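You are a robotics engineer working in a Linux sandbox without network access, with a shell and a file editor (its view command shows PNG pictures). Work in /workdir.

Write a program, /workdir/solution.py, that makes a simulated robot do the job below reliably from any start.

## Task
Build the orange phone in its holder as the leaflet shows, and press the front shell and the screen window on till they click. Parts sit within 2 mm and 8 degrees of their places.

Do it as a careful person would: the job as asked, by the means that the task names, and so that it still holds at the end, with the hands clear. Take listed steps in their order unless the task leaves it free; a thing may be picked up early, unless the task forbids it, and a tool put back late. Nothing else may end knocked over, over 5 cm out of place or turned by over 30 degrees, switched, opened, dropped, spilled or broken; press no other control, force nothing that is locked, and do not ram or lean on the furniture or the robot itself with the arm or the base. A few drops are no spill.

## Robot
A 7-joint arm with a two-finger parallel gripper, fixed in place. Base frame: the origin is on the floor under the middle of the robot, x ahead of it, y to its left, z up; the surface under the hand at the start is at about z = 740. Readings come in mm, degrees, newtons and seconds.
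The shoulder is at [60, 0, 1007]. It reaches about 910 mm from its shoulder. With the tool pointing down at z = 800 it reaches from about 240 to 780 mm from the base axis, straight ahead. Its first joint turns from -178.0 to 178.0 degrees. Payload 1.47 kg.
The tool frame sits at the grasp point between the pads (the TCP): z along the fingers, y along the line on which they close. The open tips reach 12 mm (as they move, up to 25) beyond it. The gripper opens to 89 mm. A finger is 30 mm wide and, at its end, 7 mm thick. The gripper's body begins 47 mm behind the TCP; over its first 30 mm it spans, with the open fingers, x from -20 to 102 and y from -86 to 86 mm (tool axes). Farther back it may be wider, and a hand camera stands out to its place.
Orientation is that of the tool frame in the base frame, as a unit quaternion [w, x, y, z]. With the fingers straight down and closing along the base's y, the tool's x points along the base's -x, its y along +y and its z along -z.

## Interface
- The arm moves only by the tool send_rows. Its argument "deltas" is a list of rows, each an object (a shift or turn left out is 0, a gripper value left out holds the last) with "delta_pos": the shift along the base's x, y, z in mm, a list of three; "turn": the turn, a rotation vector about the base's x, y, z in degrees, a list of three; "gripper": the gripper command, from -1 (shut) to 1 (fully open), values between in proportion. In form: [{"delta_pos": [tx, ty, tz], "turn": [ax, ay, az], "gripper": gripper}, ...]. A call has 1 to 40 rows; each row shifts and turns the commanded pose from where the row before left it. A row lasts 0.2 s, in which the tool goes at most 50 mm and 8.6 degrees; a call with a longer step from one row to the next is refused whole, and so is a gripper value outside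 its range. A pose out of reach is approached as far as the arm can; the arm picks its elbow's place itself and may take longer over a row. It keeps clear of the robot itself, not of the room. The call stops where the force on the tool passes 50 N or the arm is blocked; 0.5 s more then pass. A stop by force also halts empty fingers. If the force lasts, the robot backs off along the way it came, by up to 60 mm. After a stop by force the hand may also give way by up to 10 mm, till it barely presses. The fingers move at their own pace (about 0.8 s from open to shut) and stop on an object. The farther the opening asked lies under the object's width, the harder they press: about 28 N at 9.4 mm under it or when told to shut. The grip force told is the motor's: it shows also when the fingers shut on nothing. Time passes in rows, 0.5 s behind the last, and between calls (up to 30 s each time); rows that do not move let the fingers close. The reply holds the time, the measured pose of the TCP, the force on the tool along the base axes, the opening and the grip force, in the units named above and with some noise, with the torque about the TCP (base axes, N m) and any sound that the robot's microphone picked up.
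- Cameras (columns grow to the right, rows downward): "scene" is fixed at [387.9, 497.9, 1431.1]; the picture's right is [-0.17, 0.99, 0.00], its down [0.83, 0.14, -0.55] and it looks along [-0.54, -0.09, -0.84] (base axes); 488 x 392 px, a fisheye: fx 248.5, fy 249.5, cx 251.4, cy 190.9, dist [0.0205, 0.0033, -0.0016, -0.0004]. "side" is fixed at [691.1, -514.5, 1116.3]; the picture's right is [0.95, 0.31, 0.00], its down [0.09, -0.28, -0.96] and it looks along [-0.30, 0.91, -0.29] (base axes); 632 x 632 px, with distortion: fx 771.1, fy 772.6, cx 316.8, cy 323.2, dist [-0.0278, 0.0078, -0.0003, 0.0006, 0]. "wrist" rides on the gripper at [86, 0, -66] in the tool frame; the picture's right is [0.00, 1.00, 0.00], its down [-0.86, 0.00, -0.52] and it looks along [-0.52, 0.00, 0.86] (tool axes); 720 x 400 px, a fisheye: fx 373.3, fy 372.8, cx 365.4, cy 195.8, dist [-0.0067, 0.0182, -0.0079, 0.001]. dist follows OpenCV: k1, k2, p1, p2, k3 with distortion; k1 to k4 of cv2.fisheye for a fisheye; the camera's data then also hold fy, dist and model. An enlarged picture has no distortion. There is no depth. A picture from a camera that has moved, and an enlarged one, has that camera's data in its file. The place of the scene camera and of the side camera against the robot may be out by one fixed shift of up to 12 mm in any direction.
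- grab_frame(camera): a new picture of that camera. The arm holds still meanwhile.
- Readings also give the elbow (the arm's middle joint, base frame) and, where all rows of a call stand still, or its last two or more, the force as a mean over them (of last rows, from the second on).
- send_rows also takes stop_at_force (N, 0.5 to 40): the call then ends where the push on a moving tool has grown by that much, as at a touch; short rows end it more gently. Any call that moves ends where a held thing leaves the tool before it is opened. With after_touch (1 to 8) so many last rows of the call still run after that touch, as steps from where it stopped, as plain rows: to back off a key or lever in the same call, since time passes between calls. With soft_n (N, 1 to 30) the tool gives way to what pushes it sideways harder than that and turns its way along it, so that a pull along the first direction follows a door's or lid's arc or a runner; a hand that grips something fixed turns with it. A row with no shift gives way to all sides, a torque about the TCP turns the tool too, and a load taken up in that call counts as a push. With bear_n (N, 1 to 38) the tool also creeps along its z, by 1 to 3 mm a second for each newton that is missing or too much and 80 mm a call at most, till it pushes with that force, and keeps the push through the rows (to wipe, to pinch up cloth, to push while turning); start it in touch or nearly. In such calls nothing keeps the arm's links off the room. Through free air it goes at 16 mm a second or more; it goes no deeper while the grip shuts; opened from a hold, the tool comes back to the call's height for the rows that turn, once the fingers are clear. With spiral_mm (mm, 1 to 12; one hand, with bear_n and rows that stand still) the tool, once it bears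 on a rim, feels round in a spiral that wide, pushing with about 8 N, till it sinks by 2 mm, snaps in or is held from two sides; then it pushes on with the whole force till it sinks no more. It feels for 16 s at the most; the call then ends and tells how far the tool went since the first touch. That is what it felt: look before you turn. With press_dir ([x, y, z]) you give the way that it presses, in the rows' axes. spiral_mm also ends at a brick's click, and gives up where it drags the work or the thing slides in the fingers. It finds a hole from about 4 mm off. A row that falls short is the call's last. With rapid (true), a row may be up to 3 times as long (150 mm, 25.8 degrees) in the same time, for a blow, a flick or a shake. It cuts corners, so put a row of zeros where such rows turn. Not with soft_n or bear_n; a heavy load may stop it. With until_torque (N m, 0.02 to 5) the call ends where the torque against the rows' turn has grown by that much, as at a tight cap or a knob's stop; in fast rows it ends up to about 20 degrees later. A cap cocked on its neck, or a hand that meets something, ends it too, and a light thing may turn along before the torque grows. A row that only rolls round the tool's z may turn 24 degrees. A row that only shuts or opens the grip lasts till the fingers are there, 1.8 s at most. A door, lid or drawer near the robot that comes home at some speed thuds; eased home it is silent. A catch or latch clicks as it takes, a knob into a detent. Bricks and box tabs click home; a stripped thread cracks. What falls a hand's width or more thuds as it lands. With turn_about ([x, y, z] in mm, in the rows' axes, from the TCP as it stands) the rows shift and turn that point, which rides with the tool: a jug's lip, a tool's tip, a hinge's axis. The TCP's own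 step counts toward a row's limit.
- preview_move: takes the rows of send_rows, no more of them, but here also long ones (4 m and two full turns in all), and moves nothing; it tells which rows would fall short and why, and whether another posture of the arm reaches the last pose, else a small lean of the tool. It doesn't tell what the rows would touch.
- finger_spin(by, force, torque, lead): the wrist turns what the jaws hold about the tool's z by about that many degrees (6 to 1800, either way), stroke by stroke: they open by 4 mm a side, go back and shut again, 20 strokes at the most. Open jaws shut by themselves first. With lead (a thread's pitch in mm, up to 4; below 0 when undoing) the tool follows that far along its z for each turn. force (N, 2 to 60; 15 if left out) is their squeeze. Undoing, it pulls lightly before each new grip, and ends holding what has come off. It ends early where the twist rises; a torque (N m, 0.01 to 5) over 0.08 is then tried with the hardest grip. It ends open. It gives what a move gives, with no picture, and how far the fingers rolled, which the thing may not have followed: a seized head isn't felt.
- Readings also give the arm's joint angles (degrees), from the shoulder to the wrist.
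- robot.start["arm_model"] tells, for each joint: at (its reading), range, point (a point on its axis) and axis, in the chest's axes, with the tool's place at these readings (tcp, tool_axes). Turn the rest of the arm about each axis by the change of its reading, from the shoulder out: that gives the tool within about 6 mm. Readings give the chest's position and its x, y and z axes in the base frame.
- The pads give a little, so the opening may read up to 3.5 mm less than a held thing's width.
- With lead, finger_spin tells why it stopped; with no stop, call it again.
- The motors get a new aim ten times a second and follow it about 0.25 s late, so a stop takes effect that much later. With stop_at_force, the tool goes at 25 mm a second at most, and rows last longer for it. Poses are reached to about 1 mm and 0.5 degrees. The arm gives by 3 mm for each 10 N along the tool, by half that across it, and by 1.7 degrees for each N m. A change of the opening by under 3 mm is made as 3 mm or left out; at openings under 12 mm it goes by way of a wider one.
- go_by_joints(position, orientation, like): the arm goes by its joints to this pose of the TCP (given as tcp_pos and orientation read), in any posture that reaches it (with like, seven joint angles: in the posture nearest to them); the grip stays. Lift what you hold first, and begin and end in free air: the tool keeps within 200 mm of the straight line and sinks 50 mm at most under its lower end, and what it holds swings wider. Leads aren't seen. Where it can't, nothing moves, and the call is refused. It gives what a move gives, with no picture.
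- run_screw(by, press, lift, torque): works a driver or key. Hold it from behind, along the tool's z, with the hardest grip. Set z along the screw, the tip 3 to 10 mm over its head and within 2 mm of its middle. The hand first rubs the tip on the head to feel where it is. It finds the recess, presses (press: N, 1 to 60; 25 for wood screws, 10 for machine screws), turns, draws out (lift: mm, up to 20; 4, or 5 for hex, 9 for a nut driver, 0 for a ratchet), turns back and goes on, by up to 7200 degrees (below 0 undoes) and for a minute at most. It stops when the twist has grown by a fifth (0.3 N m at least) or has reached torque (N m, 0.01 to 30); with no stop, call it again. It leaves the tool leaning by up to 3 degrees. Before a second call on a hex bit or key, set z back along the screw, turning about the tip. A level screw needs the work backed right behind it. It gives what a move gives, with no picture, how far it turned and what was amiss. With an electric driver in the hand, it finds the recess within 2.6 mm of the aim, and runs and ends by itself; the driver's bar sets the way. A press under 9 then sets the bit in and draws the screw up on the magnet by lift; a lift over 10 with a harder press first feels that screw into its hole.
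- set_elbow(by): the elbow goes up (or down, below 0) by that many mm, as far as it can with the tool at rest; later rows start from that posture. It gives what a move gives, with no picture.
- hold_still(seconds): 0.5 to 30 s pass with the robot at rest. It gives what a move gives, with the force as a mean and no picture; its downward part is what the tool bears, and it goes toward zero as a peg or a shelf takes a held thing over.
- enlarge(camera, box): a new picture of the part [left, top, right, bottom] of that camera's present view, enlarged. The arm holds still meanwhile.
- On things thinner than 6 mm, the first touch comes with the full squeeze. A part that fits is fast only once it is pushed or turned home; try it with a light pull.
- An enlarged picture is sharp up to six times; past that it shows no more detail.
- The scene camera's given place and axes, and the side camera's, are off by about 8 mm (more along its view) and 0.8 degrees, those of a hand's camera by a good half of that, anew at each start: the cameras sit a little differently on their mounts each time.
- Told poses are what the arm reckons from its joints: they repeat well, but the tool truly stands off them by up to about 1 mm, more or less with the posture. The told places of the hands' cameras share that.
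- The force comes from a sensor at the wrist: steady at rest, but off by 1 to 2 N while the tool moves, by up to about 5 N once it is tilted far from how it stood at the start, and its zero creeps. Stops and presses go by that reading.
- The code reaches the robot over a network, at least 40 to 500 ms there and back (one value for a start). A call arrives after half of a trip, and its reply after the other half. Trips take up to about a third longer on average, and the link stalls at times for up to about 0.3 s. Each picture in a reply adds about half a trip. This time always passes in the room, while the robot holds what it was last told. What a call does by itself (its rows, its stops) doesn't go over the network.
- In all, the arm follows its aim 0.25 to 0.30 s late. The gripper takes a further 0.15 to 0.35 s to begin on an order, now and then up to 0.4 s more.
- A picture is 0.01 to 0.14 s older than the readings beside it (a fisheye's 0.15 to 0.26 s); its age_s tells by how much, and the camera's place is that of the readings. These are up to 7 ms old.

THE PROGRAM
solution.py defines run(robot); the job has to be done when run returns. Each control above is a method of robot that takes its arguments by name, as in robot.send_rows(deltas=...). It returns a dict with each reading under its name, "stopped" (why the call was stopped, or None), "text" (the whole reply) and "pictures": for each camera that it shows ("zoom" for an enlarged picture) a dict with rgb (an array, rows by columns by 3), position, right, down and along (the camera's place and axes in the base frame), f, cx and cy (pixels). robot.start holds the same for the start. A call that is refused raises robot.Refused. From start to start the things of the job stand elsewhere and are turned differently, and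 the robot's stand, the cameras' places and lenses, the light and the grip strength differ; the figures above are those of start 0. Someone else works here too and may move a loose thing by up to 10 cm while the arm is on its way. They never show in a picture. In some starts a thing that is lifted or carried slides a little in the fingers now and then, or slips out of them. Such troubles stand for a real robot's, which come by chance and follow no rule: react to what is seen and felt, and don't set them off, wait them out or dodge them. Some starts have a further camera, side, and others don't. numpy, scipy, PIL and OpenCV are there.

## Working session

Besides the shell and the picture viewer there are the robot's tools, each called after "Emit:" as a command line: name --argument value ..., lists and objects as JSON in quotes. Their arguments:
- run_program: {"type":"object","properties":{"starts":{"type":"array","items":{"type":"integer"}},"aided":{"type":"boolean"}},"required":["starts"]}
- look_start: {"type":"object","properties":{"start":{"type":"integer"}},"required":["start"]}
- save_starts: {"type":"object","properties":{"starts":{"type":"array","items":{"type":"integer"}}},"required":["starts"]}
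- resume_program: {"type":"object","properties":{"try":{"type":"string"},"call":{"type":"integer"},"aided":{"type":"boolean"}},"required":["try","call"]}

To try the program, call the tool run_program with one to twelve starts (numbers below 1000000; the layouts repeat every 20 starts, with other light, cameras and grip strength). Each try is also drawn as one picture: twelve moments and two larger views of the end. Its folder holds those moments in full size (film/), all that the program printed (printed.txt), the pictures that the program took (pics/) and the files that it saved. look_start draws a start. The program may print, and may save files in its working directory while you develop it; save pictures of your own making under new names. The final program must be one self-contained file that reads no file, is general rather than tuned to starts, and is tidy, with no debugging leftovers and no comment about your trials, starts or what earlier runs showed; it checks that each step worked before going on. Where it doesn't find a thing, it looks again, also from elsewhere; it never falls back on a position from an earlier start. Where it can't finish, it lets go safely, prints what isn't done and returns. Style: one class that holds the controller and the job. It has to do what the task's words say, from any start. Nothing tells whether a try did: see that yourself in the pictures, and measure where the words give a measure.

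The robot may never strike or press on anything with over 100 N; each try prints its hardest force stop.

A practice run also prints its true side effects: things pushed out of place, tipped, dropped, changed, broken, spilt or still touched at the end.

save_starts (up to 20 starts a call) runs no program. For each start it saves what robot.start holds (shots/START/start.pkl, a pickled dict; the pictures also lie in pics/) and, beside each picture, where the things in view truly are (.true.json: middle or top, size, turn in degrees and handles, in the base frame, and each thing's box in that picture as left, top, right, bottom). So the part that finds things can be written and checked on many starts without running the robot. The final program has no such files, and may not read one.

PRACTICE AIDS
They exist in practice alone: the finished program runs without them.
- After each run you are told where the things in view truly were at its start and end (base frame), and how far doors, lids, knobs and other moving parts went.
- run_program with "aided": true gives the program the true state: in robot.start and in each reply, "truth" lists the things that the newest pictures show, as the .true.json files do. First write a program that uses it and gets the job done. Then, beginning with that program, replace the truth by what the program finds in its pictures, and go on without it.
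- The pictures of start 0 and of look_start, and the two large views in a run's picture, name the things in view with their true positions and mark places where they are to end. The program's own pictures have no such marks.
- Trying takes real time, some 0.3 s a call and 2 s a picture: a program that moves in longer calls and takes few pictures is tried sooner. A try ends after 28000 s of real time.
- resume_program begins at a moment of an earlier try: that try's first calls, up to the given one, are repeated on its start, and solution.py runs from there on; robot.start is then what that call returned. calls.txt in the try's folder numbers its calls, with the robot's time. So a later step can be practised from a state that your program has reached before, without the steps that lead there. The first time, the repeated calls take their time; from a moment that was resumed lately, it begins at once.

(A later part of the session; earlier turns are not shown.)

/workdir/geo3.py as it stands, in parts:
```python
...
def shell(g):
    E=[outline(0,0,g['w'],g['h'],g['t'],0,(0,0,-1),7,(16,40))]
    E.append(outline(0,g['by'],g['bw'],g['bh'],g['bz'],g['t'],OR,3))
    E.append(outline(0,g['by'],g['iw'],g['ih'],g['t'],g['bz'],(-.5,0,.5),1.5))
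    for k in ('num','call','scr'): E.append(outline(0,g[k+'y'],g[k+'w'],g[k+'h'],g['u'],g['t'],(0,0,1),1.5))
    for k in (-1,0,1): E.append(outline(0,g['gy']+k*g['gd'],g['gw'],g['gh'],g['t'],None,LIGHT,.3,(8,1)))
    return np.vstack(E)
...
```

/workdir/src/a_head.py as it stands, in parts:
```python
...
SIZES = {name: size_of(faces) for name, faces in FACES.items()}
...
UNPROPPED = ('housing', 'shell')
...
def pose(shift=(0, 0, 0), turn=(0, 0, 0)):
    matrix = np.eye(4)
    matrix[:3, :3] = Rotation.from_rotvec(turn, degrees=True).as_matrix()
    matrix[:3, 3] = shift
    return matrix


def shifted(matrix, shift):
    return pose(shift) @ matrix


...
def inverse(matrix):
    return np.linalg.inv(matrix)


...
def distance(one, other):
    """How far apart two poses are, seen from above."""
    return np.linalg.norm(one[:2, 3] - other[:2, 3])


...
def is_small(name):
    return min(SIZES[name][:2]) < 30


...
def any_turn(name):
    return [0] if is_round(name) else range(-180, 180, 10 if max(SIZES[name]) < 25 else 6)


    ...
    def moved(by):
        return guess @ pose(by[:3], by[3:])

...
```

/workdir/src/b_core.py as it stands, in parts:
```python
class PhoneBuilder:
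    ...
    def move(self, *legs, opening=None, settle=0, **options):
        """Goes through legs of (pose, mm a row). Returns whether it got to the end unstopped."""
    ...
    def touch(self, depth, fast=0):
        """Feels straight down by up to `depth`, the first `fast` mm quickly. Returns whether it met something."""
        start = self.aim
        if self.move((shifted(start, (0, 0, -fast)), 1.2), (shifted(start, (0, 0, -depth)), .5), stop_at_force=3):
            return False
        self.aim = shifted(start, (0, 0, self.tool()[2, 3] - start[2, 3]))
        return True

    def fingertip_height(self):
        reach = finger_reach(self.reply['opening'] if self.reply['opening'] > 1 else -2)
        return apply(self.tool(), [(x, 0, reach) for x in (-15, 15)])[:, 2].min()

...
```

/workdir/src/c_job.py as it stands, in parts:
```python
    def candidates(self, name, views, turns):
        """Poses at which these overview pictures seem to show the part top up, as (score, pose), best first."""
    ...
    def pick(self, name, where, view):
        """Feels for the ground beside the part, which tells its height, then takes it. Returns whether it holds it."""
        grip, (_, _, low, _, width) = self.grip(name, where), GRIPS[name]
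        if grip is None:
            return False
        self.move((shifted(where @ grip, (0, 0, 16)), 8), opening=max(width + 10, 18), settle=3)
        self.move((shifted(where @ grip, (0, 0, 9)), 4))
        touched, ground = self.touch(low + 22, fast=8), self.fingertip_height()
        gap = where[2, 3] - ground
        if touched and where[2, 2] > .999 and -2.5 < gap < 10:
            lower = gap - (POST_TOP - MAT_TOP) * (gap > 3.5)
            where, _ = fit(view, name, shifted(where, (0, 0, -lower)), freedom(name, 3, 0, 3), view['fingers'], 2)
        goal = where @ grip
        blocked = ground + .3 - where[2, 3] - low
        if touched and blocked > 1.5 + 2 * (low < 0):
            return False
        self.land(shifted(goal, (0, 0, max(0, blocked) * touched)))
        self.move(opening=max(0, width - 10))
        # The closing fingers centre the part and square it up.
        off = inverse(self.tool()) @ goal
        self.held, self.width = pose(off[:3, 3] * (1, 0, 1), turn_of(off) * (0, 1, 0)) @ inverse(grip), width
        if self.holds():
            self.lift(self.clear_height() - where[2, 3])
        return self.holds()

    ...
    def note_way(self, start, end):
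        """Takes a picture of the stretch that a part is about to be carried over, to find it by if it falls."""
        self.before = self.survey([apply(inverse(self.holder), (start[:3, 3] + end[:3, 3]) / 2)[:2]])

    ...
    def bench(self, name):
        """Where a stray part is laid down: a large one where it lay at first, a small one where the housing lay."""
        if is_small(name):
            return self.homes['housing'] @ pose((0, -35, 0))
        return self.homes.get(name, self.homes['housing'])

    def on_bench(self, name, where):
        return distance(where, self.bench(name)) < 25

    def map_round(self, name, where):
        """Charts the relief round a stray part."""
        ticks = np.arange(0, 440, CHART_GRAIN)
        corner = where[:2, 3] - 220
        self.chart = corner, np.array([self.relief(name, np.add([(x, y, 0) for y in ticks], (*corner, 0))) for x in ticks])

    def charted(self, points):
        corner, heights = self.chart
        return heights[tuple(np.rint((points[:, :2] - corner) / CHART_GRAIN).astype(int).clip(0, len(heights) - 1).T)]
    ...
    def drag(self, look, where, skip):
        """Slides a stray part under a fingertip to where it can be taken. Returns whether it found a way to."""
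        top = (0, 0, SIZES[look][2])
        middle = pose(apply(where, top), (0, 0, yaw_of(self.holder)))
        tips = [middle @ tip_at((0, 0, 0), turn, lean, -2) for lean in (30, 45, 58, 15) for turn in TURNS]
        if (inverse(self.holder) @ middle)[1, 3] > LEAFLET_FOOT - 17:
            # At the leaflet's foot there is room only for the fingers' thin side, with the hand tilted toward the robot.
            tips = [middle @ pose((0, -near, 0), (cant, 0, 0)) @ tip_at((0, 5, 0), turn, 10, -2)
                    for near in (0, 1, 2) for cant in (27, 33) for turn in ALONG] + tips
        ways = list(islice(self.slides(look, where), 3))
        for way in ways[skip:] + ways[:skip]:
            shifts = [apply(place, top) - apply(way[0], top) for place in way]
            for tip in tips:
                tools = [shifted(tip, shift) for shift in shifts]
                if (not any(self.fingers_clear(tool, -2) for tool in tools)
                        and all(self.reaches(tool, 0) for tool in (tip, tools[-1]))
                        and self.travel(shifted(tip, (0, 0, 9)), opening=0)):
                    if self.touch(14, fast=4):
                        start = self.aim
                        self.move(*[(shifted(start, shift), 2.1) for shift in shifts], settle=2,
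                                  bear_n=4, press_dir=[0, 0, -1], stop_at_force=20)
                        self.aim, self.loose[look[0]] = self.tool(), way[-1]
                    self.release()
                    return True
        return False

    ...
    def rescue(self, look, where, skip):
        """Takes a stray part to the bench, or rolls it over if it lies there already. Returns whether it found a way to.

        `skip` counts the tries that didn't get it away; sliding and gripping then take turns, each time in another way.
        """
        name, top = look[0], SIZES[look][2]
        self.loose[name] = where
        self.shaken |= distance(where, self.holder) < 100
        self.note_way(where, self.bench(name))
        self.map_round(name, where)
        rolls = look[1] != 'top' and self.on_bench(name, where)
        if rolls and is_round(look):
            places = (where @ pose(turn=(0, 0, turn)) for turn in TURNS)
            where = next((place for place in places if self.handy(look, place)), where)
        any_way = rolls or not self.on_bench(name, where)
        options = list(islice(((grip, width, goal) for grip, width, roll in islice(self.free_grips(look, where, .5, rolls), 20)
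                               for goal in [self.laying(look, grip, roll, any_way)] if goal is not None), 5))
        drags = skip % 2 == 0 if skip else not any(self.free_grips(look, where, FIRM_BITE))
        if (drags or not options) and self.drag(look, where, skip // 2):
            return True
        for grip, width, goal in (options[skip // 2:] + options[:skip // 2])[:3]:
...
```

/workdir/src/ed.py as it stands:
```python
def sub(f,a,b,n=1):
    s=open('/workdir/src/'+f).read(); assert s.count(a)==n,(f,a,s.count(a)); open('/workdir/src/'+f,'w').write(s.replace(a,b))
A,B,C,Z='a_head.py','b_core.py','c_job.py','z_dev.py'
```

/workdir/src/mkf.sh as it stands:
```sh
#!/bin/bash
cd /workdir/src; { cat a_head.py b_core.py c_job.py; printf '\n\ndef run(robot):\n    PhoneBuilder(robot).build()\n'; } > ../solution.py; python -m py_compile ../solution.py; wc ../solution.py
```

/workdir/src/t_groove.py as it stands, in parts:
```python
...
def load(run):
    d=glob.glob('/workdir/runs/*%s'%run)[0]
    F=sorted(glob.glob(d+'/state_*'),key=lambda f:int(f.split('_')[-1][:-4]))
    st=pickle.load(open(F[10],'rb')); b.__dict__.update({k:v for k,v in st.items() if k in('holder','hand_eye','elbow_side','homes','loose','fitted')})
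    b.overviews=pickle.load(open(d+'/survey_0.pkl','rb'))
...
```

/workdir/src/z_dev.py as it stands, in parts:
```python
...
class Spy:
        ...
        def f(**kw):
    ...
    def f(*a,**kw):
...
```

View /workdir/v/c.png

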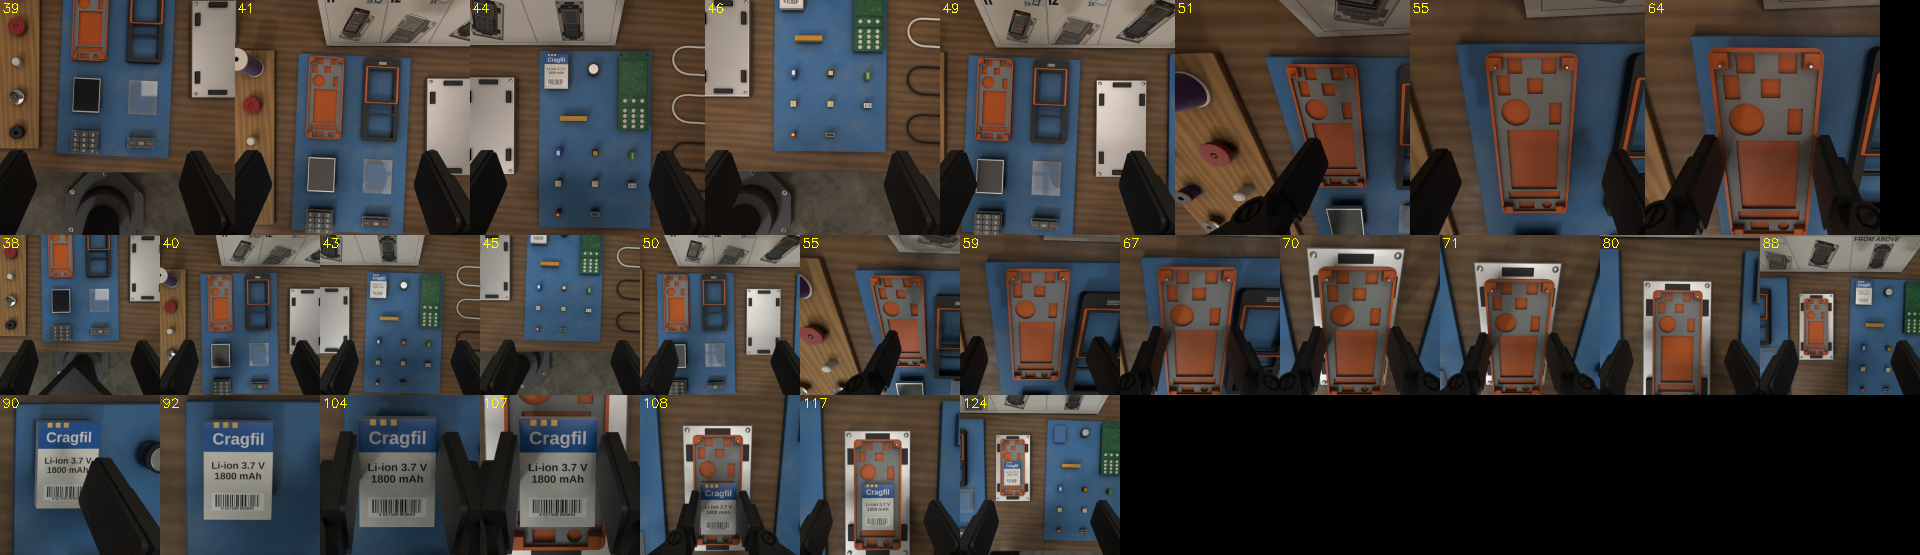

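```bash
cd /workdir/src; cat > /tmp/e.py <<'E'
from ed import *
sub(C,'''        self.move((shifted(where @ grip, (0, 0, 16)), 8), opening=max(width + 10, 18), settle=3)
        self.move((shifted(where @ grip, (0, 0, 9)), 4))
        touched, ground = self.touch(low + 22, fast=8), self.fingertip_height()
        gap = where[2, 3] - ground
''','''        # If a finger comes down on a neighbour, it may still get past it closer to the part.
        for opening in (max(width + 10, 18), max(width + 3.5, 13)):
            self.move((shifted(where @ grip, (0, 0, 16)), 8), opening=opening, settle=3)
            self.move((shifted(where @ grip, (0, 0, 9 + 3 * (name in UNPROPPED))), 4))
            touched, ground = self.touch(low + 22, fast=8), self.fingertip_height()
            gap = where[2, 3] - ground
            if gap > -2.5:
                break
''')
sub(C,'''        """Where a stray part is laid down: a large one where it lay at first, a small one where the housing lay."""
        if is_small(name):
            return self.homes['housing'] @ pose((0, -35, 0))
        return self.homes.get(name, self.homes['housing'])
''','''        """Where a stray part is laid down: a large one where it lay at first, a small one where the housing lay."""
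        if name in self.homes and name != 'housing' and not is_small(name):
            return self.homes[name]
        place = self.homes['housing'] @ pose((0, -35 * is_small(name), 0))
        if name == 'shell' or 'shell' not in self.loose:
            return place
        # The fingers need room between the part and the shell.
        beside, room = (inverse(place) @ self.loose['shell'])[0, 3], (SIZES['shell'][0] + SIZES[name][0]) / 2 + 22
        return place @ pose((min(0, beside - room) if beside > 45 else beside + room, 0, 0))

    def track_shell(self):
        """Notes where the shell lies in the newest overview, if it has been moved."""
        for score, where in self.candidates('shell', self.before, any_turn('shell'))[:1]:
            if score > .8 and 4 < distance(where, self.loose['shell']) < 110:
                self.loose['shell'] = where
''')
sub(C,'''        self.note_way(where, self.bench(name))
        self.map_round(name, where)
''','''        self.note_way(where, self.bench(name))
        if name != 'shell' and 'shell' in self.loose:
            self.track_shell()
        self.map_round(name, where)
''')
sub(C,"if self.touch(14, fast=4):","if self.touch(17, fast=4):")
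E
PYTHONPATH=. python /tmp/e.py; ./mkf.sh; sed -n 1,12p t_grip.py; cat > t_track.py <<'E'
exec(open('/workdir/src/t_grip.py').read().split("if __name__")[0])
import time,glob,sys
from multiprocessing import Pool
def one(f):
    d=f.rsplit('/',1)[0]; n=int(f.split('_')[-1][:-4])
    F=sorted((int(g.split('_')[-1][:-4]),g) for g in glob.glob(d+'/state_*')); F=[g for k,g in F if k<=n]
    st=pickle.load(open(F[-1],'rb')); b.__dict__.update({k:v for k,v in st.items() if k in('holder','hand_eye','elbow_side','homes','loose','fitted')})
    if 'shell' not in b.loose or st.get('cur')=='shell': return
    v=pickle.load(open(f,'rb'))[1]; t=time.time(); c=b.candidates('shell',[v],any_turn('shell'))
    true=[s for s,w in c if distance(w,b.loose['shell'])<4]; false=[(round(s,2),round(distance(w,b.loose['shell']))) for s,w in c if distance(w,b.loose['shell'])>=4]
    return f[14:],st.get('cur'),round(max(true or [0]),2),false[:1],round(time.time()-t)
F=[f for f in sorted(glob.glob('/workdir/runs/03[3-9]*/survey_*.pkl')+glob.glob('/workdir/runs/04*/survey_*.pkl')) if not f.endswith('_0.pkl')]
print(len(F)); cv2.setNumThreads(1)
R=[r for r in Pool(4).map(one,F[::max(1,len(F)//160)]) if r]
print(len(R),np.percentile([r[2] for r in R],[10,25,50,75,90]),np.mean([r[4] for r in R]))
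for r in sorted(R,key=lambda r:-(r[3][0][0] if r[3] else 0))[:10]: print(r)
E
nproc; OMP_NUM_THREADS=1 OPENBLAS_NUM_THREADS=1 timeout 560 python t_track.py
```

```text
 1677 11917 91078 ../solution.py
exec(open('/workdir/src/a_head.py').read()+open('/workdir/src/b_core.py').read()+open('/workdir/src/c_job.py').read())
import pickle,types
np.set_printoptions(precision=0,suppress=True,linewidth=200)
s=pickle.load(open('/workdir/shots/14/start.pkl','rb')); b=PhoneBuilder(types.SimpleNamespace(start=s))
level=lambda m: pose(m[:3,3],(0,0,yaw_of(m)))
H=pickle.load(open('/workdir/src/holders.pkl','rb'))
if __name__=='__main__':
  print(s['arm_model']['range'])
  b.holder=level(H[14]); b.holder[2,3]=750
  for yaw,p in((148,(-119,30,-1)),(180,(0,0,9)),(-32,(-119,30,-1))):
    for lean in (-20,-10,0,10,20):
        t=b.holder@b.tip_at(p,yaw,lean,58); print(yaw,lean,b.reaches(t),b.posture(t),b.posture(t,10))
2
429
199 [0. 0. 0. 1. 1.] 4.035175879396985
('033_start1148/survey_923.pkl', 'earpiece', 0, [(np.float64(1.35), 9)], 4)
('033_start1148/survey_949.pkl', 'earpiece', 0, [(np.float64(1.33), 9)], 4)
('040_start1234/survey_342.pkl', 'ringer', np.float64(0.88), [(np.float64(0.96), 48)], 4)
('036_start1206/survey_693.pkl', 'call keys', 0, [(np.float64(0.84), 4)], 4)
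('044_start1327/survey_492.pkl', 'mouthpiece', np.float64(0.65), [(np.float64(0.75), 14)], 4)
('035_start1184/survey_207.pkl', 'charging connector', np.float64(1.26), [(np.float64(0.74), 48)], 4)
('044_start1327/survey_287.pkl', 'ringer', np.float64(0.67), [(np.float64(0.74), 14)], 4)
('044_start1320/survey_245.pkl', 'left diode', 0, [(np.float64(0.71), 18)], 4)
('044_start1320/survey_381.pkl', 'mouthpiece', 0, [(np.float64(0.7), 18)], 4)
('035_start1173/survey_204.pkl', 'number pad', 0, [(np.float64(0.67), 18)], 4)
```

```bash
cd /workdir/src; ls; wc -l a_head.py b_core.py c_job.py z_dev.py; diff c_job.py c_job.py.045 2>/dev/null || ls *.045
```

```text
a_head.024
a_head.025
a_head.027
a_head.028
a_head.030
a_head.032
a_head.036
a_head.042
a_head.045
a_head.py
b_core.024
b_core.025
b_core.027
b_core.028
b_core.030
b_core.032
b_core.036
b_core.042
b_core.045
b_core.py
c_job.024
c_job.025
c_job.027
c_job.028
c_job.030
c_job.032
c_job.036
c_job.042
c_job.045
c_job.py
e1.py
e10.py
e2.py
e3.py
e4.py
e5.py
e6.py
e7.py
e8.py
e9.py
ed.py
final_041.py
final_042.py
final_045.py
holders.pkl
mk.sh
mkf.sh
t_all.py
t_bench.py
t_body.py
t_drag.py
t_grip.py
t_grip2.py
t_groove.py
t_hand.py
t_hand2.py
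t_holder.py
t_ik.py
t_kn.py
t_lay.py
t_lay2.py
t_look.py
t_near.py
t_plan.py
t_rel.py
t_sing.py
t_spot.py
t_sv.py
t_sw.py
t_sweep.py
t_track.py
truth.pkl
z_collect.py
z_dev.025
z_dev.028
z_dev.030
z_dev.032
z_dev.036
z_dev.py
z_near.py
z_obl.py
z_rel.py
z_touch.py
   670 a_head.py
   308 b_core.py
   695 c_job.py
   130 z_dev.py
  1803 total
a_head.045
b_core.045
c_job.045
```

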